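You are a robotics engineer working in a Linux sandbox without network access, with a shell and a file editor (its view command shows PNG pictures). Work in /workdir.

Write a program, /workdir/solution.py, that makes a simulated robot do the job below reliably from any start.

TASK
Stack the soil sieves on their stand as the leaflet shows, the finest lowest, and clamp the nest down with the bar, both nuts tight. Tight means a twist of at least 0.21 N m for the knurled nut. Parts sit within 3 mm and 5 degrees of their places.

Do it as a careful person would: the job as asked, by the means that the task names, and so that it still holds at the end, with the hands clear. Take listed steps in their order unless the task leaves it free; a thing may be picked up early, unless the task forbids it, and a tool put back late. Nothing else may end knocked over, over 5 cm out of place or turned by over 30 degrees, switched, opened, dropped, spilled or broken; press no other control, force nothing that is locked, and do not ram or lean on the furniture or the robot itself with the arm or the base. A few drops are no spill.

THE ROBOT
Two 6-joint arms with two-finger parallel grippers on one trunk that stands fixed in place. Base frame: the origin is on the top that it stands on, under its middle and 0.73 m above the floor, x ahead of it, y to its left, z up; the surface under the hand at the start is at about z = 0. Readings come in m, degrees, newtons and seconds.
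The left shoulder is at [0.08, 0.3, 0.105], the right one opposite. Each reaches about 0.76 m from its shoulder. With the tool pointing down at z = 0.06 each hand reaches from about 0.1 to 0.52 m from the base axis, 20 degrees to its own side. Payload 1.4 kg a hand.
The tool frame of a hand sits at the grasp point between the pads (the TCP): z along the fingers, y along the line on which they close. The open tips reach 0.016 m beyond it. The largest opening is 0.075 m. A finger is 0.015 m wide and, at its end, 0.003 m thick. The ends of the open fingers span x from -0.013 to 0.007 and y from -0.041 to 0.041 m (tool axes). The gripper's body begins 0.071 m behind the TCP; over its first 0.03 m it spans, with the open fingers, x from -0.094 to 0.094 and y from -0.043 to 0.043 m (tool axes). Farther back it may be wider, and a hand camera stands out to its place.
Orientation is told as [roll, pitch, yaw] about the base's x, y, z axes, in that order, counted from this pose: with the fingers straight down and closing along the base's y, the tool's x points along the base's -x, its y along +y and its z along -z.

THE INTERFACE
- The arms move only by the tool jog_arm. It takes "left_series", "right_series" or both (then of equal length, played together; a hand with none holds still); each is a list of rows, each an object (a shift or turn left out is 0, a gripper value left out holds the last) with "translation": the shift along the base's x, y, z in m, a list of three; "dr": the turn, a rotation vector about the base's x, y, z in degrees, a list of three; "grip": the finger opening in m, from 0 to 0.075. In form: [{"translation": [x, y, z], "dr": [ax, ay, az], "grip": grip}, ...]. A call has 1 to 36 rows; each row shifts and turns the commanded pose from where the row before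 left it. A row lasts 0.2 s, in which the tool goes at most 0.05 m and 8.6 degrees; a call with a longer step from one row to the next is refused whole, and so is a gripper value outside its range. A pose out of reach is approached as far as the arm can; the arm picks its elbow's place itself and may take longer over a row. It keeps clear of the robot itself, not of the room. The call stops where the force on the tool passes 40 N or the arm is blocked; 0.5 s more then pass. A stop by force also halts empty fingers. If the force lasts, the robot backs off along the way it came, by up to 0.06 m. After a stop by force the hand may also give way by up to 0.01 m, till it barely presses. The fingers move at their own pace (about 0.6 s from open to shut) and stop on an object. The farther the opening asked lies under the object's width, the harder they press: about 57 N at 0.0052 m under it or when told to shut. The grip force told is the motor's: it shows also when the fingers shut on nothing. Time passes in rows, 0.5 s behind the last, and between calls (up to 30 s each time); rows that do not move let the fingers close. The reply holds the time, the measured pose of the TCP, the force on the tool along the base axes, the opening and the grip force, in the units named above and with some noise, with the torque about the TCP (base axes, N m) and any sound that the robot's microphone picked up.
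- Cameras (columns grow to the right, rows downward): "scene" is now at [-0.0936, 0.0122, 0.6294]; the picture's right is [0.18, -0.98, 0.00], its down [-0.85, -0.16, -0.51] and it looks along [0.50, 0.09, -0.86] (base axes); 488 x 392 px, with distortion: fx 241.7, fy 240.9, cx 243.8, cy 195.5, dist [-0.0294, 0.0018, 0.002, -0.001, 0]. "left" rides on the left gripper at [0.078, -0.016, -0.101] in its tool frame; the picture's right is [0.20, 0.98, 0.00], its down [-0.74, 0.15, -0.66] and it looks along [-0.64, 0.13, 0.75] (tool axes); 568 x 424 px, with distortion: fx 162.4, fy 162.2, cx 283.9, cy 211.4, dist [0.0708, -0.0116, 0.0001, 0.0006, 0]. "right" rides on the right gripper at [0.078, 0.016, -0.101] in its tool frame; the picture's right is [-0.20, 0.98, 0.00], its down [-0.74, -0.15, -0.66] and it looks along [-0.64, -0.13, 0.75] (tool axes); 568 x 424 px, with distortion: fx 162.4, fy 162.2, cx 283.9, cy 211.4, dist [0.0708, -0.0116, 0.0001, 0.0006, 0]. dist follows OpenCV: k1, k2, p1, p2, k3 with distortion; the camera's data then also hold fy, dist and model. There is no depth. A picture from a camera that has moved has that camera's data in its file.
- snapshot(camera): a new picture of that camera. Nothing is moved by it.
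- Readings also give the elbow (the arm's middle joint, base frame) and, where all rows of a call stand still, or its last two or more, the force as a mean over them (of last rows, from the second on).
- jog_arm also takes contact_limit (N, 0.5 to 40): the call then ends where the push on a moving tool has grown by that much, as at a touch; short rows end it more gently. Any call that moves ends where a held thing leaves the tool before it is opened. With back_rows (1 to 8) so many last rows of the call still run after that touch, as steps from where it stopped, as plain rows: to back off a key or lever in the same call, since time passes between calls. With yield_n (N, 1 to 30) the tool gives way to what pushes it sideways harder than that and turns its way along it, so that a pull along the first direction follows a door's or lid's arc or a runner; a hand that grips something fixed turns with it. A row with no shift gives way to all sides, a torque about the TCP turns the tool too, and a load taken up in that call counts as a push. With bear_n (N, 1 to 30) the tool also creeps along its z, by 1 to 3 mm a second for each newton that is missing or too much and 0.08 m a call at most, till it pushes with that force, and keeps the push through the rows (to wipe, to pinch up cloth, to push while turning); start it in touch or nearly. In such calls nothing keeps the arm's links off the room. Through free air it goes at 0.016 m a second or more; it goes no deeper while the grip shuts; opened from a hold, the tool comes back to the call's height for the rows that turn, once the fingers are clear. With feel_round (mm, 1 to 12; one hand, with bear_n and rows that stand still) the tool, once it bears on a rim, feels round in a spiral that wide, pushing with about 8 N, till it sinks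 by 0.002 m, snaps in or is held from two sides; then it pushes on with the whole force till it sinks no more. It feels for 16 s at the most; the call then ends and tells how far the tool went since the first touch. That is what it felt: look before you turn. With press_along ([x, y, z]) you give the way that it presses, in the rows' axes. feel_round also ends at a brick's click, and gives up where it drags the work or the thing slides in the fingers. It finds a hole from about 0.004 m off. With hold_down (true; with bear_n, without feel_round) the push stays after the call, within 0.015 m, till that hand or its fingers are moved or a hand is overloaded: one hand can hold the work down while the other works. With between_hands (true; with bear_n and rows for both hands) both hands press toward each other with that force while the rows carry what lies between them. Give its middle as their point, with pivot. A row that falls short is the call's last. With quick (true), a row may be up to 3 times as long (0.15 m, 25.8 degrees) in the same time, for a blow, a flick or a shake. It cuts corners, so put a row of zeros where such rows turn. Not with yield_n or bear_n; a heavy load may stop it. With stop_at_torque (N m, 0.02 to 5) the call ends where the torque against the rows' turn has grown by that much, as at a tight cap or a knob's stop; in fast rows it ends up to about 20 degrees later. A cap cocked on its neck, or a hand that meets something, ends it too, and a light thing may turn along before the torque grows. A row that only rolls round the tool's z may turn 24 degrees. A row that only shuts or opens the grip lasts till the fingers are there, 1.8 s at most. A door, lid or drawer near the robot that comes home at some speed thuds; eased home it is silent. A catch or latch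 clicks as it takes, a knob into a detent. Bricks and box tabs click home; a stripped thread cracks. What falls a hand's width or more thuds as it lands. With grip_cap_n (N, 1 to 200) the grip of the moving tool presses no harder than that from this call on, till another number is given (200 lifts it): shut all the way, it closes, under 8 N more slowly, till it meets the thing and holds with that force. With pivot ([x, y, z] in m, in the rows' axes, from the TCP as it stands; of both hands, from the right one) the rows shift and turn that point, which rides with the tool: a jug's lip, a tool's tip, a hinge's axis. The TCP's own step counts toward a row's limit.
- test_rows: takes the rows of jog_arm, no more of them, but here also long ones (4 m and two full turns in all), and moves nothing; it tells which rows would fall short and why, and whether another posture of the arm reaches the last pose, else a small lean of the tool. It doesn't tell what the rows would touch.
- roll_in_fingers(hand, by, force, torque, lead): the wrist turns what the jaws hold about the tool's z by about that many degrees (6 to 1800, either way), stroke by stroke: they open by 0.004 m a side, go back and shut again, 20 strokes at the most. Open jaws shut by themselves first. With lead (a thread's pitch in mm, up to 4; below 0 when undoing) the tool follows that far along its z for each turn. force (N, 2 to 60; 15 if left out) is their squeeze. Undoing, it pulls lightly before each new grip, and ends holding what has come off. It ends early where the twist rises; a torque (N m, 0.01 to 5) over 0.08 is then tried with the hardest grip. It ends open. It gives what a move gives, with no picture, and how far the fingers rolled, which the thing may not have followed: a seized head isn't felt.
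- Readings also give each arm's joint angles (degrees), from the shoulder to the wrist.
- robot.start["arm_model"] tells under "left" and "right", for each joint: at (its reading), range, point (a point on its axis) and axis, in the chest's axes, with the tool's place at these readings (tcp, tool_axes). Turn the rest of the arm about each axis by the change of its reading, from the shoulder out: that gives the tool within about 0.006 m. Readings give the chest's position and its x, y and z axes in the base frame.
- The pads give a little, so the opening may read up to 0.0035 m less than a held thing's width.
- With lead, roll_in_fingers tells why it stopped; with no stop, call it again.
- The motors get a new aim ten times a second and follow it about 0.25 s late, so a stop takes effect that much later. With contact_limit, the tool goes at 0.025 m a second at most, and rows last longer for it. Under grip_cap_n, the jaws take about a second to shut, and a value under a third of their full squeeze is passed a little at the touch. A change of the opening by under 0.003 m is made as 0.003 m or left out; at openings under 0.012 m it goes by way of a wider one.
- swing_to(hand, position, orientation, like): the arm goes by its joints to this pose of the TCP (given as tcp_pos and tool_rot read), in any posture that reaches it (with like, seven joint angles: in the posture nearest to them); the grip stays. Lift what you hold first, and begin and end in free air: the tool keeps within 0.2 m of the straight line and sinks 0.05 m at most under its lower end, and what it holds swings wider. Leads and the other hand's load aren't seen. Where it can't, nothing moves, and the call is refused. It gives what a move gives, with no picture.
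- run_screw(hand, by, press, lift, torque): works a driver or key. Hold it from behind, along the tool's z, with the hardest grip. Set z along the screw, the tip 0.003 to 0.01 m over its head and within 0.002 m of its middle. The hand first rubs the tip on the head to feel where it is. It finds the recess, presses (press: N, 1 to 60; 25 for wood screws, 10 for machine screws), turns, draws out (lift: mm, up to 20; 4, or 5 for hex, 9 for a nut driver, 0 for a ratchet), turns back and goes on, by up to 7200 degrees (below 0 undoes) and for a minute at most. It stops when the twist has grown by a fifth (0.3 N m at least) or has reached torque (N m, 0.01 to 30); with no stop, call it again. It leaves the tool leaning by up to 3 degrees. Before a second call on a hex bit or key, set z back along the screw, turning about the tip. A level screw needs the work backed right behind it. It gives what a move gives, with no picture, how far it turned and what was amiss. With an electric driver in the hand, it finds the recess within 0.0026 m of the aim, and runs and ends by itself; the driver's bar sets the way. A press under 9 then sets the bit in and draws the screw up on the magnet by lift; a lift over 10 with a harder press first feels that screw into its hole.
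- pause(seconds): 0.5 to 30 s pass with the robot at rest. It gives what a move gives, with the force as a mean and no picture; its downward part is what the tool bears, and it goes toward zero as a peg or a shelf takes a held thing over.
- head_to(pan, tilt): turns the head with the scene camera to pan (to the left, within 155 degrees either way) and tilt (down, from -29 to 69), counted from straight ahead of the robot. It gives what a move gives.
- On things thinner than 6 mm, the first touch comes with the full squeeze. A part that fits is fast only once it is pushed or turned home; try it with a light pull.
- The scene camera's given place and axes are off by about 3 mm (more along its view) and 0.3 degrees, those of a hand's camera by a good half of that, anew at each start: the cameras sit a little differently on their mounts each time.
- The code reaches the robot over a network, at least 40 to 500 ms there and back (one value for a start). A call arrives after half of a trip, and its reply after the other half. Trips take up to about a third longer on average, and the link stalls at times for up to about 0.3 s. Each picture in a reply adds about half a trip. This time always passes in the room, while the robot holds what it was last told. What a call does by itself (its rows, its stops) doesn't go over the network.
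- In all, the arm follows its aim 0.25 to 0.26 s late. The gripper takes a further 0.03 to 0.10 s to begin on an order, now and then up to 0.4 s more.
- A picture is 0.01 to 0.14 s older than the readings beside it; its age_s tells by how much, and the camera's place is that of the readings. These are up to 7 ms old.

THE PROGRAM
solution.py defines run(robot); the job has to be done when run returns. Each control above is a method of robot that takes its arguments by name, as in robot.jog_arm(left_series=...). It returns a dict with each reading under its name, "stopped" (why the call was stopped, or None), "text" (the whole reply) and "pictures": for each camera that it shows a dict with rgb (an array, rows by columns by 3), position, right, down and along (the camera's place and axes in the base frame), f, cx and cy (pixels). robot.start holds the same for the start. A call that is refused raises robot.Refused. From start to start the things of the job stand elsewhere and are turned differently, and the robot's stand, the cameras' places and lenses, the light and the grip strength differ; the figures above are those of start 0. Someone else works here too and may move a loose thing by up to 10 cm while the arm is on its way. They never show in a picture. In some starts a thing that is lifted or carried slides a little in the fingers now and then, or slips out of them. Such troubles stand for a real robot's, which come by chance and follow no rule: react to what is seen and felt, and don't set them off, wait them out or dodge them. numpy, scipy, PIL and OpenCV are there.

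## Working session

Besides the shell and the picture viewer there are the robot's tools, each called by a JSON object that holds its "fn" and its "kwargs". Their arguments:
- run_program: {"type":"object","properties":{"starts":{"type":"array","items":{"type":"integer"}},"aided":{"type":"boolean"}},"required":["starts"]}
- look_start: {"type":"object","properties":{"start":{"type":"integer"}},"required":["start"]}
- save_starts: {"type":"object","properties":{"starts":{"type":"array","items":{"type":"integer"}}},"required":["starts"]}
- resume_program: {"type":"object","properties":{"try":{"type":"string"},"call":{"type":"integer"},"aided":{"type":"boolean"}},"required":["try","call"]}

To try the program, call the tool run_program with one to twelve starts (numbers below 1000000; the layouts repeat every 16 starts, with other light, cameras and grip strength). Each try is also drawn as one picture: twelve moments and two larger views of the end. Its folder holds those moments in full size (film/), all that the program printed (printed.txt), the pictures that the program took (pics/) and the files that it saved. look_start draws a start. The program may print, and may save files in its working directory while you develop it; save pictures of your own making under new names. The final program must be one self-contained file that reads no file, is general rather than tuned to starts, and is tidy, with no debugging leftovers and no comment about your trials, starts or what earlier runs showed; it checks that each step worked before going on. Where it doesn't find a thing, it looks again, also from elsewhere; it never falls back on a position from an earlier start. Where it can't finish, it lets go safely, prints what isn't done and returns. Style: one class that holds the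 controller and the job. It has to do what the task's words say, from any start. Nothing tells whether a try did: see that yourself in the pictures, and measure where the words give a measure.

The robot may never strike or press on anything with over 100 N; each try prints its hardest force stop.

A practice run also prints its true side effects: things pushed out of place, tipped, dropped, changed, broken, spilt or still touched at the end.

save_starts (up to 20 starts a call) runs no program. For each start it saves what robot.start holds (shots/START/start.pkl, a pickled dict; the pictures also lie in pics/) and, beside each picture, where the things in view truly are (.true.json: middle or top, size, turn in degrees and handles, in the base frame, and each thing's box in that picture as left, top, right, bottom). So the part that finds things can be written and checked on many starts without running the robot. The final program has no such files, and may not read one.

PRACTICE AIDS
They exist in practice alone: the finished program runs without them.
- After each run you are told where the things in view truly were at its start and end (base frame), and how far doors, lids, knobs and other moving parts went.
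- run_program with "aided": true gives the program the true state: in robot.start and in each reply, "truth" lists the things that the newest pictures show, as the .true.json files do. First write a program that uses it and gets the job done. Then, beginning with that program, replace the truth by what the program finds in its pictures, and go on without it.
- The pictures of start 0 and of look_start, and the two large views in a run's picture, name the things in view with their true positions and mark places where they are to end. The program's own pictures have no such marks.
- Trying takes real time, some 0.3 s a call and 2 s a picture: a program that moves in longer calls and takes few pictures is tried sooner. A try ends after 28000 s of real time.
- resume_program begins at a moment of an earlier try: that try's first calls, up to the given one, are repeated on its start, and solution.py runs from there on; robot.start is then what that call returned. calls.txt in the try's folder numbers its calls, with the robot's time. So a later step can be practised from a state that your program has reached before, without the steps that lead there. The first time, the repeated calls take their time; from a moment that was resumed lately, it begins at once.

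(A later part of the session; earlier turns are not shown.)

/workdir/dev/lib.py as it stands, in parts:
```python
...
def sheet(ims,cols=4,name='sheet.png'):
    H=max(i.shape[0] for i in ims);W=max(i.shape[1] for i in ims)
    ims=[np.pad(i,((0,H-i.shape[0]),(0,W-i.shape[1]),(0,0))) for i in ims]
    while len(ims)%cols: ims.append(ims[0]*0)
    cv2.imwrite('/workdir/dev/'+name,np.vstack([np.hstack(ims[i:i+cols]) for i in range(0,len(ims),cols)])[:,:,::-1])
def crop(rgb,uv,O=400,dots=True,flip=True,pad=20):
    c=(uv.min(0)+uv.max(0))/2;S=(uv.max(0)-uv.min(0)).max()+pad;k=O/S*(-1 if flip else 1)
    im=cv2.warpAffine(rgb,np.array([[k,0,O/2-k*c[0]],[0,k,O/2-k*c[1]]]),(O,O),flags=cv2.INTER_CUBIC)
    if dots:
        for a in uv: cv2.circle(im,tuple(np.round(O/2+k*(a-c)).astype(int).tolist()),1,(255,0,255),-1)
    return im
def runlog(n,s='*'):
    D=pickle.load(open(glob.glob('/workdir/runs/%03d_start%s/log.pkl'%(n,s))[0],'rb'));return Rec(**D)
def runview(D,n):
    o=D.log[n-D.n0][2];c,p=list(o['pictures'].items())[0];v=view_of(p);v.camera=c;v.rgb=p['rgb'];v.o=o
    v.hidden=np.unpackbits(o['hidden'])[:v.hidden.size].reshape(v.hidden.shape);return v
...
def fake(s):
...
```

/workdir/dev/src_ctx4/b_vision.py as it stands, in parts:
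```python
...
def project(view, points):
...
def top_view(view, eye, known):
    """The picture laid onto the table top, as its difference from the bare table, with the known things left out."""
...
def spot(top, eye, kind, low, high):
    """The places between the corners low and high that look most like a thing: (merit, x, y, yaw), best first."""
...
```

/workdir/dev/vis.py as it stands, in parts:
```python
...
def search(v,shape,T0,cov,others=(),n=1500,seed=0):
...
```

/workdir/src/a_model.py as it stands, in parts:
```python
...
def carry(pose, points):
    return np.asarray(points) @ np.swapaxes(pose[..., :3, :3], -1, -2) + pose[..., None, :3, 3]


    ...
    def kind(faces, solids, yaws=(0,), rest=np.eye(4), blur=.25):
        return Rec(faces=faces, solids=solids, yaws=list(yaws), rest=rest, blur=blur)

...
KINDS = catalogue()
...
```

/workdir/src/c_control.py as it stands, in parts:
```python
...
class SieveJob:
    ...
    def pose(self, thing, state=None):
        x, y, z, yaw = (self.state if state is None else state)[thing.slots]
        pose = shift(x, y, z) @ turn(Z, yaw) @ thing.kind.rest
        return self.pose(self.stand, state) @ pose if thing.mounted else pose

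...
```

```bash
cd /workdir; sed -n '/MARK fit the lid/,/MARK fit the bar/p' runs/026_start7/out.txt | cut -c1-175 | grep -v route | sed 's/ T \[[^]]*\]//' | head -90
```

```text
== MARK fit the lid 181 real 375 [([0.247, 0.179, 0.096], 0), ([0.248, 0.178, 0.17], 0)]
  #182 jog_ l 11 t313.0 [0.2902, 0.3052, 0.4593] F [0.4, 1.4, -0.1] w 0.0437 0.0   
  @183 s sight stand True sc 0.73 ev 369 su 0.3 d [-0.3 -0.1  0.2 -0.  -0.   0.1] [ 0.2478  0.1797  0.     16.7929]
  @183 s sight nut 1 True sc 0.81 ev 19 su 0.0 d [ 0.1  0.1  0.  -0.  -0.   0. ] [ 0.3698 -0.1371  0.      0.    ]
CHOOSE bar 0 -1.00 None None 0.0s
SKEW 35 2.2590323506383148 left [[ 0.5892  0.5736 -0.569   0.0041]
 [ 0.4126 -0.8192 -0.3984  0.0029]
 [-0.6947  0.     -0.7193  0.0185]
 [ 0.      0.      0.      1.    ]]
  #184 jog_ l 19 t318.5 [0.5807, 0.5981, 0.0678] F [-7.5, -5.0, -1.5] w 0.0596 0.0   
  #185 jog_ l 2 t319.5 [0.5805, 0.5986, 0.065] F [-6.7, -5.8, -1.3] w 0.0596 0.0   
  @186 l sight bar True sc 0.73 ev 176 su 0.7 d [ 0.7 -0.7 -0.2  0.  -1.1  0.2] [  0.5875   0.5953   0.     129.749 ]
  #187 jog_ l 3 t321.2 [0.5794, 0.5982, 0.0501] F [0.9, 0.8, 2.5] w 0.0596 0.1   
  @188 l sight bar True sc 0.72 ev 183 su 3.3 d [ 1.5  0.1 -0.5 -0.3 -0.2 -0. ] [  0.5874   0.5959   0.     129.6818]
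  #189 jog_ l 11 t324.4 [0.5809, 0.5997, 0.0244] F [-5.8, -4.5, -0.4] w 0.0598 0.4   {'contact_limit': 20}
  @190 l sight bar True sc 0.65 ev 175 su 2.0 d [ 0.9 -0.1  0.1 -0.   0.4  0. ] [  0.5875   0.5961   0.     129.834 ]
  #191 jog_ l 2 t325.8 [0.582, 0.5992, 0.0234] F [-1.5, -0.5, 0.5] w 0.0599 0.6   
  #192 jog_ l 2 t326.9 [0.5811, 0.6006, 0.0231] F [-6.6, -5.1, -1.2] w 0.0598 0.4   
  #193 jog_ l 1 t330.8 [0.5827, 0.6019, 0.0259] F [5.1, 3.9, 5.3] w 0.0377 59.9   
  #194 jog_ l 19 t335.3 [0.4915, 0.5635, 0.0273] F [4.6, 3.6, 0.6] w 0.0377 60.2   
  #195 jog_ l 1 t336.7 [0.4918, 0.5638, 0.0276] F [-0.1, 0.5, -0.1] w 0.0746 0.0   
  #196 jog_ l 7 t338.8 [0.4884, 0.5629, 0.0614] F [0.1, 0.9, -2.3] w 0.0746 0.0   
  #197 jog_ l 2 t339.8 [0.49, 0.5639, 0.0658] F [-0.4, -0.8, -1.1] w 0.0746 0.1   
  @198 l sight bar True sc 0.90 ev 137 su 1.5 d [ 1.9  1.6  7.2 -0.4  2.5 -0. ] [ 0.5038  0.5638  0.     20.568 ]
  #199 jog_ l 18 t345.7 [0.2921, 0.3023, 0.4647] F [0.3, 1.1, -1.6] w 0.0746 0.0   
  @200 s sight stand True sc 0.73 ev 368 su 0.3 d [-0.3 -0.1  0.3 -0.   0.   0.1] [ 0.2475  0.1794  0.     16.7893]
  @200 s sight nut 1 True sc 0.86 ev 19 su 0.0 d [ 0.1  0.1  0.  -0.  -0.   0. ] [ 0.3695 -0.1375  0.      0.    ]
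CHOOSE bar 0 2.11 left ('tilt 44', array([-0.005 ,  0.    ,  0.0185])) 0.1s
  #201 jog_ l 18 t351.0 [0.4957, 0.5679, 0.0644] F [-1.7, -1.5, 2.1] w 0.0596 0.1   
  #202 jog_ l 2 t352.0 [0.4964, 0.5663, 0.0645] F [-1.0, 0.3, -0.5] w 0.0596 0.1   
  @203 l sight bar True sc 0.94 ev 130 su 3.6 d [-1.6 -0.5 -0.4  0.1 -0.2  0. ] [ 0.504   0.5631  0.     20.4393]
  #204 jog_ l 3 t353.7 [0.496, 0.5639, 0.0534] F [-0.9, 0.0, 1.9] w 0.0596 0.1   
  @205 l sight bar True sc 0.84 ev 154 su 0.2 d [-0.3 -0.2  0.2  0.1  0.  -0.1] [ 0.5042  0.5631  0.     20.4377]
  #206 jog_ l 11 t356.9 [0.4965, 0.5647, 0.0249] F [0.2, 0.9, 1.9] w 0.0596 0.1   {'contact_limit': 20}
  @207 l sight bar True sc 0.78 ev 192 su 0.7 d [ 0.6 -0.1 -0.   0.   0.2 -0.1] [ 0.5041  0.5634  0.     20.49  ]
  #208 jog_ l 1 t358.8 [0.4955, 0.5658, 0.0243] F [1.4, 0.5, 3.7] w 0.0377 60.5   
  #209 jog_ l 7 t360.8 [0.491, 0.5604, 0.056] F [4.3, 2.7, -3.8] w 0.0377 59.8   
  @210 l watch bar True sc 0.73 ev 156 su 0.3 d [ 0.   0.1  0.5 -0.1  0.1  0.1] [ 8.6 -0.1 17.5] lean 1.8
  #211 jog_ l 23 t367.5 [0.2422, 0.1724, 0.2274] F [-0.6, -2.7, -0.1] w 0.0377 60.1   
  @212 l watch bar True sc 0.78 ev 172 su 0.1 d [ 0.  0. -0. -0.  0.  0.] [ 8.6 -0.1 17.5] lean 0.7
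  @212 l sight stand True sc 0.62 ev 167 su 1.1 d [ 0.9  0.6  0.8 -0.1 -0.2  0.2] [ 0.2475  0.1794  0.     16.7832]
  #213 jog_ l 3 t369.4 [0.2417, 0.1725, 0.2243] F [1.1, -1.6, -1.6] w 0.0377 60.2   
  @214 l watch bar True sc 0.77 ev 172 su 0.1 d [ 0.   0.  -0.1 -0.   0.   0. ] [ 8.5 -0.1 17.3] lean 0.5
  @214 l sight stand True sc 0.63 ev 166 su 1.7 d [-0.6  0.1 -0.7 -0.  -0.4  0.1] [ 0.2475  0.1794  0.     16.7745]
   MISS at 35: [-1.   1.8 34.9  0.3  0.5 -0.2]
  #215 jog_ l 4 t371.7 [0.2414, 0.1715, 0.2219] F [0.1, -0.5, -0.9] w 0.0377 59.9   
  @216 l watch bar True sc 0.77 ev 172 su 0.1 d [ 0.  0. -0. -0.  0.  0.] [ 8.5 -0.1 17.4] lean 0.5
  @216 l sight stand True sc 0.64 ev 179 su 1.1 d [-0.2 -0.2 -0.5 -0.  -0.4  0. ] [ 0.2475  0.1793  0.     16.7677]
   MISS at 31: [-1.2  1.  32.5  0.3  0.4 -0.2]
  #217 jog_ l 3 t373.6 [0.2417, 0.1707, 0.2202] F [1.8, -1.5, -1.4] w 0.0377 59.9   
  @218 l watch bar True sc 0.77 ev 172 su 0.1 d [-0.  0. -0. -0.  0.  0.] [ 8.6 -0.1 17.4] lean 0.2
  @218 l sight stand True sc 0.65 ev 180 su 1.1 d [-0.4  0.3 -0.5  0.  -0.3 -0. ] [ 0.2475  0.1793  0.     16.7621]
   MISS at 30: [-0.7  0.4 30.7  0.1  0.2 -0.1]
  #219 jog_ l 9 t376.8 [0.2423, 0.1701, 0.213] F [0.0, -0.2, -1.3] w 0.0377 59.9   
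  @220 l watch bar True sc 0.79 ev 173 su 0.1 d [-0.  0. -0. -0.  0.  0.] [ 8.6 -0.1 17.4] lean 0.2
  @220 l sight stand True sc 0.67 ev 191 su 0.5 d [-0.1  0.2 -0.1  0.1 -0.3 -0. ] [ 0.2475  0.1793  0.     16.7575]
   MISS at 23: [ 0.1 -0.  23.5  0.2 -0.  -0.1]
  #221 jog_ l 13 t380.9 [0.2431, 0.1711, 0.1986] F [-6.0, 0.8, 6.4] w 0.0377 59.8 stopped in row 13 (left hand): the force on the tool changed by as muc 
  @222 l watch bar True sc 0.79 ev 154 su 3.1 d [ 0.   0.3 -0.7  1.7  0.3  0.3] [ 8.8 -0.1 16.7] lean 1.1
  @222 l sight stand True sc 0.65 ev 228 su 1.1 d [ 1.1 -0.4  0.5  0.1  0.1  0.1] [ 0.2475  0.1793  0.     16.7609]
   MISS at 1: [ 1.2  0.1  9.5 -1.2 -0.   0. ]
  #223 jog_ l 6 t383.5 [0.243, 0.1706, 0.1952] F [-11.3, -0.6, 22.8] w 0.0377 60.2   {'contact_limit': 20}
  @224 l watch bar True sc 0.78 ev 155 su 1.6 d [ 0.   0.2 -0.5  1.2  0.2  0.2] [ 9.  -0.1 16.2] lean 0.8
  @224 l sight stand True sc 0.62 ev 255 su 14.6 d [ 2.5 -2.7 -0.4  0.1  0.1  0.7] [ 0.2475  0.1794  0.     16.7686]
   MISS at 1: [ 1.6 -0.6  7.6 -1.   0.1  0.1]
  #225 jog_ l 5 t386.0 [0.2427, 0.1711, 0.1935] F [-13.4, -1.4, 26.3] w 0.0377 59.7   {'contact_limit': 20}
  @226 l watch bar True sc 0.73 ev 156 su 2.1 d [ 0.   0.2 -0.3  1.2  0.2  0.3] [ 9.1 -0.2 15.9] lean 0.6
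  @226 l sight stand True sc 0.61 ev 258 su 18.0 d [ 2.4 -3.2 -0.1  0.1  0.1  0.5] [ 0.2475  0.1794  0.     16.7759]
   MISS at 1: [ 1.9 -0.1  7.2 -0.4  0.3  0.1]
  #227 jog_ l 5 t388.4 [0.2426, 0.1711, 0.1925] F [-17.6, -1.0, 32.5] w 0.0377 60.0   {'contact_limit': 20}
  @228 l watch bar True sc 0.71 ev 149 su 3.0 d [-0.   0.2 -0.4  1.3  0.3  0.3] [ 9.2 -0.2 15.7] lean 0.6
  @228 l sight stand True sc 0.65 ev 262 su 17.2 d [ 2.1 -3.3  0.3  0.2  0.1  0.5] [ 0.2475  0.1794  0.     16.7836]
   MISS at 1: [ 2.3 -0.3  7.3 -0.7  0.1  0. ]
  #229 jog_ l 1 t391.4 [0.2425, 0.1709, 0.1983] F [-0.3, 0.5, 0.1] w 0.0596 0.2  [('left hand out of reach, approached as far as the arm can', "row 1 (ro
  #230 jog_ l 5 t393.0 [0.2408, 0.1704, 0.2059] F [0.2, 1.8, -2.9] w 0.0596 0.1   
  #231 jog_ l 4 t394.5 [0.2413, 0.1706, 0.2167] F [-0.2, 2.5, -2.0] w 0.0596 0.1   
  #232 jog_ l 3 t395.7 [0.2419, 0.1701, 0.2213] F [-0.3, 1.3, -1.7] w 0.0596 0.0   
  @233 l sight stand False sc 0.29 ev 297 su 6.7 d [ 0.1  1.8  1.   0.3 -0.1  0.5] [ 0.2475  0.1794  0.     16.7836]
  @233 l sight bar False sc 0.29 ev 122 su 1.9 d [-1.2 -1.7  0.3  0.4 -0.2  0.1] [ 0.0021 -0.0009  0.164   0.    ]
NOT SEEN after release
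   SEAT bar [ 2.3 -0.3  0. ]
== MARK fit the bar 233 real 508 [([0.247, 0.179, 0.096], 0), ([0.248, 0.179, 0.182], 0)]
```

```bash
cd /workdir; sed -n '/MARK fit the bar/,/MARK failed/p' runs/026_start3/out.txt | cut -c1-175 | grep -v " s sight" | sed 's/ T \[[^]]*\]//' | head -30; grep -n -i "thud\|sound" runs/026_start3/calls.txt | head; sed -n '/^249/,+3p' runs/026_start3/calls.txt | cut -c1-400
```

```text
== MARK fit the bar 236 real 476 [([0.248, -0.031, 0.096], 0), ([0.249, -0.032, 0.172], 0)]
  route right 3 0.2s room 0.021
  #237 jog_ r 13 t380.2 [0.2804, -0.301, 0.4493] F [-0.2, 1.6, 1.1] w 0.0597 0.0   
CHOOSE nut 1 -1 2.60 right ('tilt 28', array([-0.005 ,  0.    ,  0.0195])) 0.4s
CHOOSE nut 2 1 2.60 right ('tilt 28', array([-0.005 ,  0.    ,  0.0195])) 0.3s
CHOOSE nut 1 1 2.60 right ('tilt 28', array([-0.005 ,  0.    ,  0.0195])) 0.4s
CHOOSE nut 2 -1 2.60 right ('tilt 28', array([-0.005 ,  0.    ,  0.0195])) 0.4s
CHOOSE nut 1 -1 2.60 right ('tilt 28', array([-0.005 ,  0.    ,  0.0195])) 0.4s
  route right 3 0.2s room 0.029
  #239 jog_ r 14 t386.2 [0.3892, -0.2995, 0.0614] F [0.6, -0.7, 1.6] w 0.0495 0.1   
  #240 jog_ r 2 t387.2 [0.388, -0.3022, 0.0588] F [1.0, 0.3, 1.6] w 0.0495 0.1   
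  @241 r sight nut 1 True sc 0.92 ev 52 su 0.4 d [-0.8  0.2  0.1 -0.1 -0.  -0. ] [ 0.3863 -0.3016  0.      0.    ]
  #242 jog_ r 3 t388.7 [0.3864, -0.3024, 0.0468] F [0.1, 0.0, 1.9] w 0.0495 0.1   
  @243 r sight nut 1 True sc 0.92 ev 55 su 0.0 d [ 0.1  0.   0.  -0.  -0.  -0. ] [ 0.3863 -0.3016  0.      0.    ]
  #244 jog_ r 11 t391.8 [0.3858, -0.3011, 0.0181] F [0.6, -0.4, 1.4] w 0.0495 0.1   {'contact_limit': 20}
  @245 r sight nut 1 True sc 0.90 ev 62 su 3.9 d [ 1.7 -0.5 -0.2  0.  -0.  -0.1] [ 0.3864 -0.3014  0.      0.    ]
  #246 jog_ r 1 t393.0 [0.3863, -0.3006, 0.0179] F [-2.0, -0.4, -0.1] w 0.0304 60.4   
  #247 jog_ r 7 t395.0 [0.3851, -0.301, 0.0571] F [0.3, -0.1, -2.5] w 0.0304 60.0   
  @248 r watch nut 1 True sc 0.96 ev 29 su 0.1 d [ 0.2 -0.1 -0.2  0.2  0.   0.1] [ 4.1  0.4 19.9] lean 0.2
  route right 4 0.3s room 0.012
  #249 jog_ r 23 t397.6 [0.3288, -0.1598, 0.1899] F [-1.0, -0.1, -2.5] w 0.0 33.2 stopped in row 7 (right hand): the held thing left the tool; the comma
Could not put on nut 1 yet: the right arm was stopped: stopped in row 7 (right hand): the held thing left the tool; the commanded pose is now the measured one.
== MARK failed 249 real 498 [([0.248, -0.031, 0.096], 0)]
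249 397.6 s jog_arm
250 398.6 s jog_arm
251 401.6 s jog_arm
252 401.7 s snapshot
```

View /workdir/runs/026_start3/film.png

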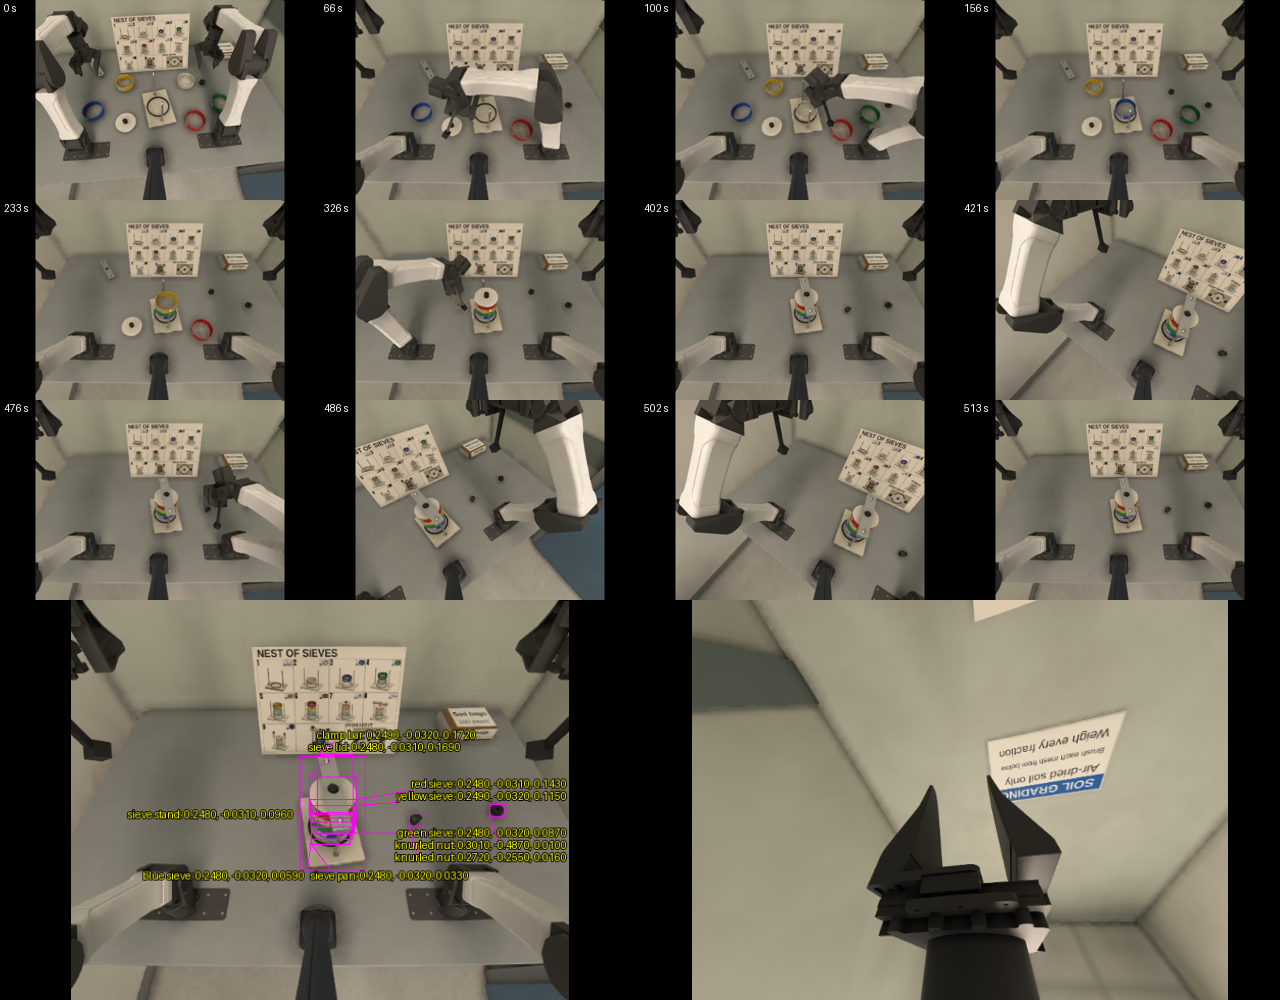

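```bash
cd /workdir; grep -E "#(219|221|223|225|227|229) " runs/026_start7/out.txt | cut -c1-420; OMP_NUM_THREADS=1 python3 dev/show.py 26:7 222 233 -b -g -s560 -c4; python3 - <<'EOF'
exec(open('/workdir/dev/lib.py').read())
D=runlog(26,7)
for n in (181,212,220,222,228,233,235):
    o=D.log[n-D.n0][2]
    print(n,[(t['name'][-4:],t['centre'],t['yaw'],t['tilt'],t['size']) for t in o.get('truth',[]) if t['name'] in('clamp bar','sieve lid')])
EOF
```

```text
  #219 jog_ l 9 t376.8 [0.2423, 0.1701, 0.213] F [0.0, -0.2, -1.3] T [0.02, 0.06, -0.03] w 0.0377 59.9   
  #221 jog_ l 13 t380.9 [0.2431, 0.1711, 0.1986] F [-6.0, 0.8, 6.4] T [0.17, -0.15, 0.12] w 0.0377 59.8 stopped in row 13 (left hand): the force on the tool changed by as muc  {'contact_limit': 20}
  #223 jog_ l 6 t383.5 [0.243, 0.1706, 0.1952] F [-11.3, -0.6, 22.8] T [0.07, 0.2, 0.19] w 0.0377 60.2   {'contact_limit': 20}
  #225 jog_ l 5 t386.0 [0.2427, 0.1711, 0.1935] F [-13.4, -1.4, 26.3] T [0.09, 0.27, 0.24] w 0.0377 59.7   {'contact_limit': 20}
  #227 jog_ l 5 t388.4 [0.2426, 0.1711, 0.1925] F [-17.6, -1.0, 32.5] T [0.13, 0.16, 0.3] w 0.0377 60.0   {'contact_limit': 20}
  #229 jog_ l 1 t391.4 [0.2425, 0.1709, 0.1983] F [-0.3, 0.5, 0.1] T [-0.02, 0.01, 0.02] w 0.0596 0.2  [('left hand out of reach, approached as far as the arm can', "row 1 (row 1: the arm can't take that pose from this posture; short by 0.0 m and 3.0 degrees)")] 
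181 [(' lid', [0.248, 0.178, 0.17], -157.0, 0, [0.1, 0.1, 0.033]), (' bar', [0.586, 0.594, 0.008], 130.0, 0, [0.192, 0.038, 0.016])]
212 [(' lid', [0.248, 0.178, 0.17], -157.0, 0, [0.1, 0.1, 0.033]), (' bar', [0.247, 0.18, 0.21], -164.0, 1, [0.192, 0.038, 0.016])]
220 [(' lid', [0.248, 0.178, 0.17], -157.0, 0, [0.1, 0.1, 0.033]), (' bar', [0.248, 0.179, 0.195], -164.0, 0, [0.192, 0.038, 0.016])]
222 [(' lid', [0.248, 0.178, 0.17], -157.0, 0, [0.1, 0.1, 0.033]), (' bar', [0.248, 0.179, 0.182], -164.0, 1, [0.192, 0.038, 0.016])]
228 [(' lid', [0.248, 0.178, 0.17], -157.0, 0, [0.1, 0.1, 0.033]), (' bar', [0.248, 0.179, 0.182], -164.0, 1, [0.192, 0.038, 0.016])]
233 [(' lid', [0.248, 0.178, 0.17], -157.0, 0, [0.1, 0.1, 0.033]), (' bar', [0.248, 0.179, 0.182], -164.0, 0, [0.192, 0.038, 0.016])]
235 [(' lid', [0.248, 0.178, 0.17], -157.0, 0, [0.1, 0.1, 0.033]), (' bar', [0.248, 0.179, 0.182], -164.0, 0, [0.192, 0.038, 0.016])]
```

View /workdir/dev/sheet.png

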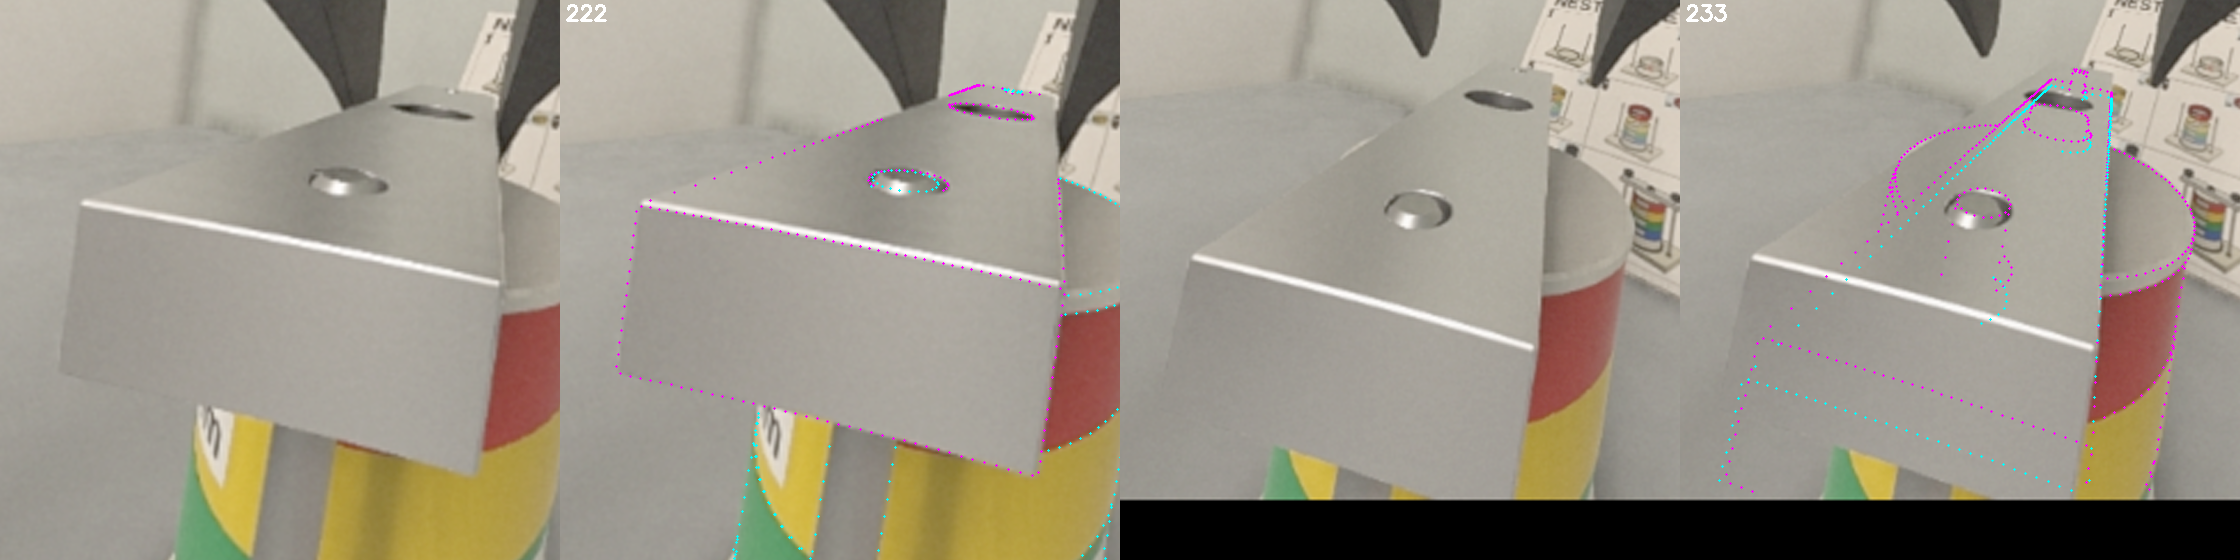

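```bash
cd /workdir; for s in 9 3; do sed -n '/MARK fit the lid/,/MARK fit the bar/p' runs/026_start$s/out.txt | grep -E "MISS|contact_limit" | tail -7 | cut -c1-150; done; grep -E "sight lid" runs/026_start7/out.txt | tail -5 | cut -c1-150;  grep -E "^lid|^bar|^red" runs/026_start7/out.txt; grep -E "sight lid" runs/026_start9/out.txt | tail -5 | cut -c1-150; python3 - <<'EOF'
exec(open('/workdir/dev/lib.py').read())
ims=[]
for s,n,name in ((7,181,'lid'),(9,179,'lid'),(9,205,'bar'),(3,236,'bar')):
    D=runlog(26,s);v=runview(D,n);F=[F for F in D.fits if F['n']==n and F.get('name')=='sight '+name][0]
    z=(.01,.034) if name=='lid' else (.0,.03)
    uv=project(v,carry(F['f']['pose'],list(product((-.018,.018),(-.018,.018),z))))
    ims.append((255*(crop(v.rgb,uv,450,False)/255.)**.5).astype(np.uint8))
sheet(ims,4)
EOF
```

```text
  #187 jog_ l 11 t305.2 [0.5037, 0.3075, 0.0252] F [0.4, -0.4, 1.9] T [0.0, 0.02, 0.0] w 0.0598 0.0   {'contact_limit': 20}
   MISS at 35: [-0.   0.2 32.1  0.7  0.4 -0.2]
   MISS at 31: [ 0.3 -0.3 29.5  0.8  0.4 -0.2]
   MISS at 23: [-0.1 -0.3 22.8  0.  -0.2  0.1]
  #200 jog_ l 12 t324.9 [0.3689, -0.0277, 0.1948] F [0.2, -1.2, -2.5] T [0.0, 0.06, -0.03] w 0.0377 53.0   {'contact_limit': 20}
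   MISS at 1: [-0.5  0.6  1.7  0.1 -0.3  0.1]
  #216 jog_ r 11 t349.3 [0.3446, 0.1302, 0.0212] F [-0.2, 1.0, 2.5] T [-0.04, 0.03, 0.0] w 0.0601 0.1   {'contact_limit': 20}
   MISS at 35: [-1.7 -0.1 34.6 -0.2  0.3  0.1]
   MISS at 31: [-1.3 -0.  30.8 -0.2  0.2  0. ]
   MISS at 30: [-0.4  0.1 30.  -0.1  0.1 -0.1]
   MISS at 23: [ 0.2 -1.  23.8 -0.1  0.1 -0.1]
  #231 jog_ r 13 t370.3 [0.2463, -0.0349, 0.1843] F [1.7, 3.1, -0.4] T [-0.04, 0.1, 0.03] w 0.0378 59.7   {'contact_limit': 20}
   MISS at 1: [-0.1 -0.6  0.9  0.2 -0.2 -0.1]
  @14 l sight lid True sc 0.93 ev 35 su 0.4 d [-0.5 -0.3  0.2 -0.2  0.   0. ] [0.281  0.3815 0.     0.    ]
  @159 l sight lid True sc 0.87 ev 160 su 0.9 d [ 0.7 -0.3  0.4 -0.2 -0.  -0. ] [0.2812 0.3806 0.     0.    ]
  @161 l sight lid True sc 0.86 ev 162 su 0.7 d [ 0.1 -0.4  0.4 -0.2 -0.  -0. ] [0.2812 0.3805 0.     0.    ]
  @163 l sight lid True sc 0.78 ev 171 su 0.4 d [-0.4  0.2  0.  -0.2 -0.  -0. ] [0.2812 0.3805 0.     0.    ]
  @181 l sight lid True sc 0.81 ev 168 su 0.5 d [-0.3  0.2  1.2 -0.1 -0.  -0. ] [ 0.0002 -0.001   0.1529  0.    ]
lid True [0.248  0.1786 0.153 ] 16.8 [0.0003 0.0003 0.0003 0.    ]
red True [0.248  0.1796 0.125 ] 16.8 [0.0003 0.0003 0.0003 0.    ]
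bar True [0.2498 0.1791 0.164 ] 16.8 [0.0003 0.0003 0.0003 0.2865]
  @152 s sight lid True sc 0.94 ev 74 su 0.0 d [ 0.  -0.1  0.1  0.   0.  -0. ] [0.1517 0.0217 0.     0.    ]
  @155 r sight lid True sc 0.84 ev 163 su 1.0 d [ 0.6 -0.5  0.1 -0.3  0.1  0.1] [0.1517 0.0217 0.     0.    ]
  @157 r sight lid True sc 0.81 ev 161 su 0.4 d [ 0.3  0.1  0.1 -0.2  0.   0. ] [0.1517 0.0217 0.     0.    ]
  @159 r sight lid True sc 0.73 ev 180 su 1.1 d [-0.8 -0.   0.3 -0.1  0.   0.1] [0.1517 0.0217 0.     0.    ]
  @179 r sight lid True sc 0.74 ev 159 su 0.8 d [-0.7 -0.   0.  -0.2  0.1  0.3] [ 0.0005 -0.0002  0.1529  0.    ]
```

View /workdir/dev/sheet.png

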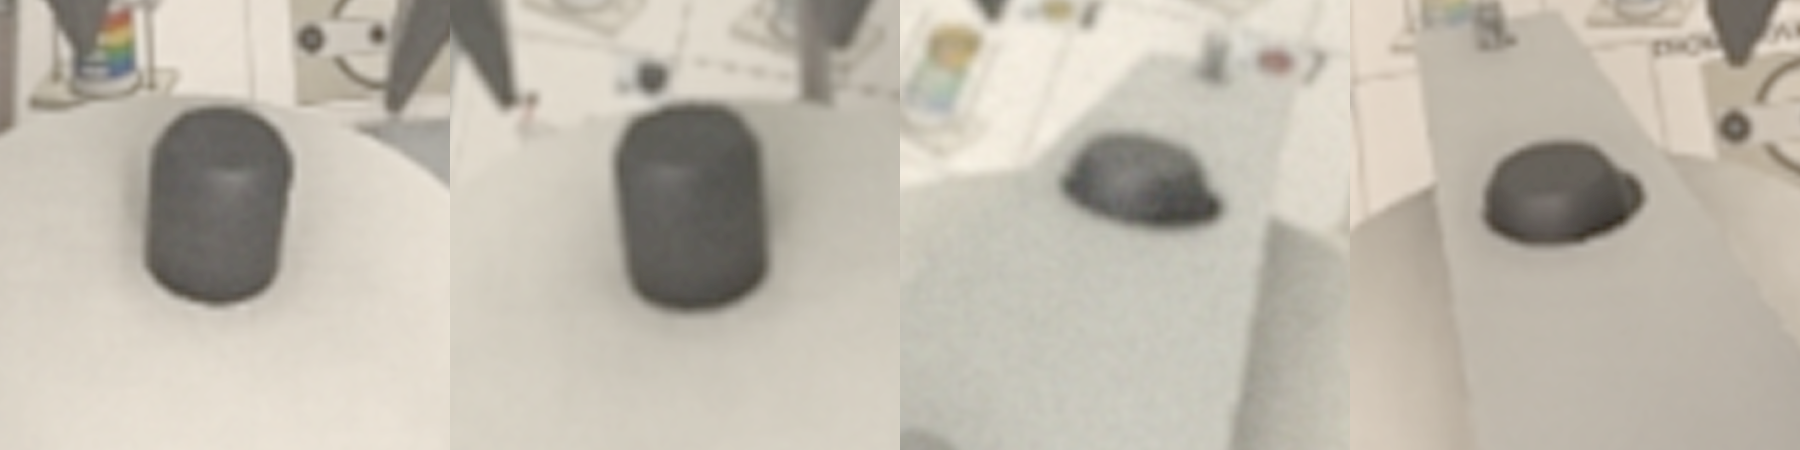

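```bash
cd /workdir; python3 - <<'EOF'
import re
L=open('runs/026_start9/out.txt').read().split('\n');on=False
for i,l in enumerate(L):
    if 'ARC' in l: print(l)
    if 'sight stand' in l: st=re.search(r'(True|False) sc (\S+)',l).groups()
    if re.search('r sight nut',l): nu=re.search(r'(True|False) sc (\S+) ev (\S+)',l).groups(),l.split('[')[-1][:-1].split()[:3]
    if 'STROKE' in l:
        T=re.search(r'F (\[.*?\]) T (\[.*?\])',L[i-1]).groups();print(st[1],nu[0][1],nu[1],l.strip()[6:22],T[0],T[1].split(',')[2],re.findall(r', (0\.\d+)\], (\S+),',L[i+1]))
EOF
```

```text
ARC right 40.0 -292.5 -375.0
0.55 0.89 ['0.0779', '-0.0013', '0.1867']  82 z 0.1864 Non [-4.5, -4.2, 0.2]  0.07] [('0.197', '37.0')]
0.61 0.90 ['0.0779', '-0.0013', '0.1865']  82 z 0.1862 Non [-5.2, -5.2, 0.3]  0.1] [('0.196', '-44.0')]
0.62 0.90 ['0.078', '-0.0012', '0.1863']  82 z 0.1860 Non [-7.2, -7.4, -0.8]  0.1] [('0.196', '-126.0')]
0.62 0.87 ['0.0779', '-0.0012', '0.1862']  82 z 0.1859 Non [-5.5, -6.0, -0.5]  0.1] [('0.196', '152.0')]
0.64 0.89 ['0.078', '-0.0012', '0.1859']  82 z 0.1856 Non [-7.0, -6.6, 0.0]  0.01] [('0.195', '69.0')]
0.62 0.87 ['0.078', '-0.0012', '0.1856']  82 z 0.1853 Non [-5.4, -4.3, 0.7]  0.04] [('0.195', '-13.0')]
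0.60 0.88 ['0.078', '-0.0011', '0.1853']  82 z 0.1851 Non [-5.6, -5.0, 0.5]  0.04] [('0.195', '-94.0')]
0.60 0.84 ['0.078', '-0.0011', '0.1851']  83 z 0.1848 Non [-5.5, -5.1, 0.0]  0.0] [('0.195', '-176.0')]
0.60 0.89 ['0.078', '-0.0011', '0.185']  82 z 0.1847 Non [-5.4, -5.2, -0.2]  0.04] [('0.194', '101.0')]
0.63 0.88 ['0.078', '-0.0011', '0.1847']  82 z 0.1844 Non [-7.0, -6.8, -0.2]  0.08] [('0.194', '18.0')]
0.60 0.85 ['0.078', '-0.001', '0.1843']  82 z 0.1840 Non [0.8, 0.9, 3.2]  0.08] [('0.194', '-63.0')]
0.61 0.89 ['0.078', '-0.001', '0.1841']  82 z 0.1838 Non [-0.3, -0.9, 3.6]  0.05] [('0.193', '-145.0')]
0.60 0.88 ['0.078', '-0.001', '0.1838']  82 z 0.1835 Non [-4.1, -5.3, 0.4]  0.03] [('0.193', '131.0')]
0.59 0.86 ['0.078', '-0.001', '0.1835']  82 z 0.1832 Non [-4.3, -4.4, 0.7]  0.07] [('0.193', '50.0')]
0.61 0.88 ['0.078', '-0.001', '0.1832']  82 z 0.1829 Non [-5.8, -5.3, 0.4]  0.04] [('0.193', '-32.0')]
0.60 0.85 ['0.078', '-0.001', '0.1829']  83 z 0.1826 Non [-6.7, -5.1, 0.8]  -0.01] [('0.192', '-114.0')]
0.60 0.87 ['0.078', '-0.001', '0.1827']  82 z 0.1824 Non [-6.5, -5.7, 0.0]  0.06] [('0.192', '163.0')]
0.60 0.84 ['0.078', '-0.001', '0.1824']  83 z 0.1821 Non [-5.7, -5.3, 0.1]  0.06] [('0.192', '80.0')]
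0.61 0.88 ['0.078', '-0.001', '0.1821']  82 z 0.1819 Non [-6.2, -6.1, 0.3]  0.03] [('0.191', '-2.0')]
0.61 0.87 ['0.078', '-0.001', '0.1818']  82 z 0.1816 Non [-6.3, -6.4, -1.5]  0.08] [('0.191', '-84.0')]
0.59 0.86 ['0.078', '-0.001', '0.1816']  82 z 0.1813 Non [-6.0, -6.1, 0.2]  0.07] [('0.191', '-166.0')]
0.61 0.90 ['0.078', '-0.0009', '0.1813']  83 z 0.1810 Non [0.6, 2.4, 7.3]  0.04] [('0.191', '113.0')]
0.61 0.92 ['0.078', '-0.0009', '0.181']  83 z 0.1807 Non [-5.6, -5.9, 0.2]  0.06] [('0.19', '31.0')]
0.60 0.86 ['0.078', '-0.0009', '0.1808']  39 z 0.1806 Non [1.6, 0.6, 5.4]  0.08] [('0.19', '-9.0')]
ARC right 40.0 -262.5 -382.5
0.62 0.88 ['-0.0778', '-0.0006', '0.1872']  119 z 0.1867 No [-1.5, -3.6, 1.1]  0.03] [('0.196', '-42.0'), ('0.19', '-9.0')]
0.62 0.91 ['-0.0779', '-0.0006', '0.1867']  120 z 0.1863 No [-2.9, -3.8, 1.3]  0.0] [('0.196', '-162.0'), ('0.19', '-9.0')]
0.63 0.90 ['-0.0779', '-0.0006', '0.1864']  120 z 0.1860 No [-1.6, -3.9, 0.3]  0.06] [('0.195', '79.0'), ('0.19', '-9.0')]
0.64 0.87 ['-0.0779', '-0.0006', '0.1859']  120 z 0.1855 No [-2.9, -5.8, 0.3]  0.03] [('0.195', '-40.0'), ('0.19', '-9.0')]
0.63 0.89 ['-0.0779', '-0.0006', '0.1855']  120 z 0.1851 No [-3.2, -4.8, 0.8]  0.04] [('0.195', '-162.0'), ('0.19', '-9.0')]
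0.62 0.89 ['-0.078', '-0.0006', '0.1851']  120 z 0.1847 No [-2.5, -4.4, -0.4]  0.02] [('0.194', '79.0'), ('0.19', '-9.0')]
0.64 0.89 ['-0.078', '-0.0006', '0.1846']  120 z 0.1842 No [-2.8, -5.8, 0.1]  0.08] [('0.194', '-41.0'), ('0.19', '-9.0')]
0.63 0.85 ['-0.078', '-0.0006', '0.1842']  120 z 0.1838 No [-3.5, -6.9, -0.7]  0.06] [('0.193', '-160.0'), ('0.19', '-9.0')]
0.63 0.85 ['-0.078', '-0.0006', '0.1838']  120 z 0.1833 No [-1.6, -1.5, 3.7]  0.07] [('0.193', '80.0'), ('0.19', '-9.0')]
0.63 0.87 ['-0.078', '-0.0006', '0.1833']  120 z 0.1829 No [-2.7, -5.9, 0.4]  0.02] [('0.193', '-39.0'), ('0.19', '-9.0')]
0.63 0.88 ['-0.078', '-0.0006', '0.1829']  120 z 0.1825 No [-2.4, -2.2, 2.1]  0.01] [('0.192', '-161.0'), ('0.19', '-9.0')]
0.63 0.90 ['-0.078', '-0.0006', '0.1825']  120 z 0.1821 No [-2.0, -6.1, 0.1]  0.04] [('0.192', '80.0'), ('0.19', '-9.0')]
0.64 0.90 ['-0.078', '-0.0006', '0.182']  120 z 0.1816 No [-3.2, -6.4, 0.7]  0.01] [('0.191', '-40.0'), ('0.19', '-9.0')]
0.64 0.88 ['-0.078', '-0.0006', '0.1817']  120 z 0.1813 No [-2.8, -6.3, 0.3]  0.03] [('0.191', '-160.0'), ('0.19', '-9.0')]
0.64 0.88 ['-0.078', '-0.0006', '0.1813']  120 z 0.1809 No [-3.4, -7.8, 0.8]  0.06] [('0.19', '80.0'), ('0.19', '-9.0')]
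0.63 0.90 ['-0.078', '-0.0006', '0.1809']  120 z 0.1805 No [-3.8, -6.7, 0.8]  0.01] [('0.19', '-39.0'), ('0.19', '-9.0')]
0.62 0.89 ['-0.078', '-0.0005', '0.1804']  119 z 0.1800 No [-2.1, -4.8, -0.4]  0.05] [('0.19', '-156.0'), ('0.19', '-9.0')]
0.63 0.89 ['-0.0781', '-0.0005', '0.18']  119 z 0.1796 No [-0.8, -6.7, -0.6]  0.1] [('0.189', '87.0'), ('0.19', '-9.0')]
0.63 0.90 ['-0.0781', '-0.0005', '0.1795']  77 z 0.1792 sto [3.3, 1.1, 3.4]  0.18] [('0.189', '12.0'), ('0.19', '-9.0')]
ARC right 36.0 -300.0 -360.0
0.57 0.92 ['0.0779', '-0.001', '0.1806']  59 z 0.1804 Non [-4.2, -4.6, -0.3]  0.06] [('0.189', '12.0'), ('0.19', '-68.0')]
0.57 0.94 ['0.0779', '-0.001', '0.1804']  58 z 0.1802 Non [-3.0, -3.5, 0.2]  0.15] [('0.189', '12.0'), ('0.19', '-125.0')]
0.58 0.93 ['0.0779', '-0.001', '0.1803']  59 z 0.1801 Non [-2.6, -4.1, 0.2]  0.35] [('0.189', '12.0'), ('0.19', '178.0')]
0.58 0.94 ['0.0779', '-0.0009', '0.1801']  1 z 0.1801 stop [-6.8, -2.9, 0.2]  -0.05] [('0.189', '12.0'), ('0.19', '179.0')]
```

```bash
cd /workdir; grep -E "True" runs/026_start14/out.txt | grep -E "@(1[0-9]|[2-8][0-9]) [lr]" | cut -c1-140; cat > dev/t.py <<'EOF'
exec(open('/workdir/dev/lib.py').read())
D=runlog(26,14);v=runview(D,4);j=fake(14)
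known=[(t.kind.faces,inv(v.pose)@j.pose(t)) for t in j.things.values() if t.name not in('pan','nut 1','nut 2','bar')]
top=top_view(v,v.pose,known);print(spot(top,v.pose,KINDS['pan'],np.array([-2,-2]),np.array([2,2])))
a=np.clip(128+top.image*200,0,255).astype(np.uint8)[::-1,::-1]
sheet([cv2.resize(v.rgb,None,fx=1.6,fy=1.6),cv2.resize(a,None,fx=1.6,fy=1.6)],2)
EOF
OMP_NUM_THREADS=1 python3 dev/t.py
```

```text
  @68 r sight pan True sc 0.74 ev 79 su 4.9 d [-11.8   9.3  -9.7  -2.2   5.3  -0.2] [ 0.4427 -0.3621  0.      0.    ]
  @80 l sight nut 2 True sc 0.66 ev 30 su 5.8 d [132.6  57.7  25.1  -2.4   8.3  -4.8] [-0.0002 -0.4946  0.      0.    ]
  @85 l sight stand True sc 0.60 ev 258 su 21.8 d [ 34.8 -19.5 -11.7   3.3  -2.    7.1] [  0.3244  -0.1189   0.     172.9365]
  @85 l sight yellow True sc 0.76 ev 97 su 8.1 d [-5.8  3.9 -7.3  0.6  0.2  0.7] [0.2974 0.0596 0.     0.    ]
[(np.float32(0.7896381), np.float64(0.601), np.float64(0.5860000000000001), 0), (np.float32(0.77564925), np.float64(0.15100000000000002), np.float64(0.5920000000000001), 0), (np.float32(0.76333076), np.float64(0.394), np.float64(0.589), 0), (np.float32(0.7574288), np.float64(0.35500000000000004), np.float64(0.5860000000000001), 0)]
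```

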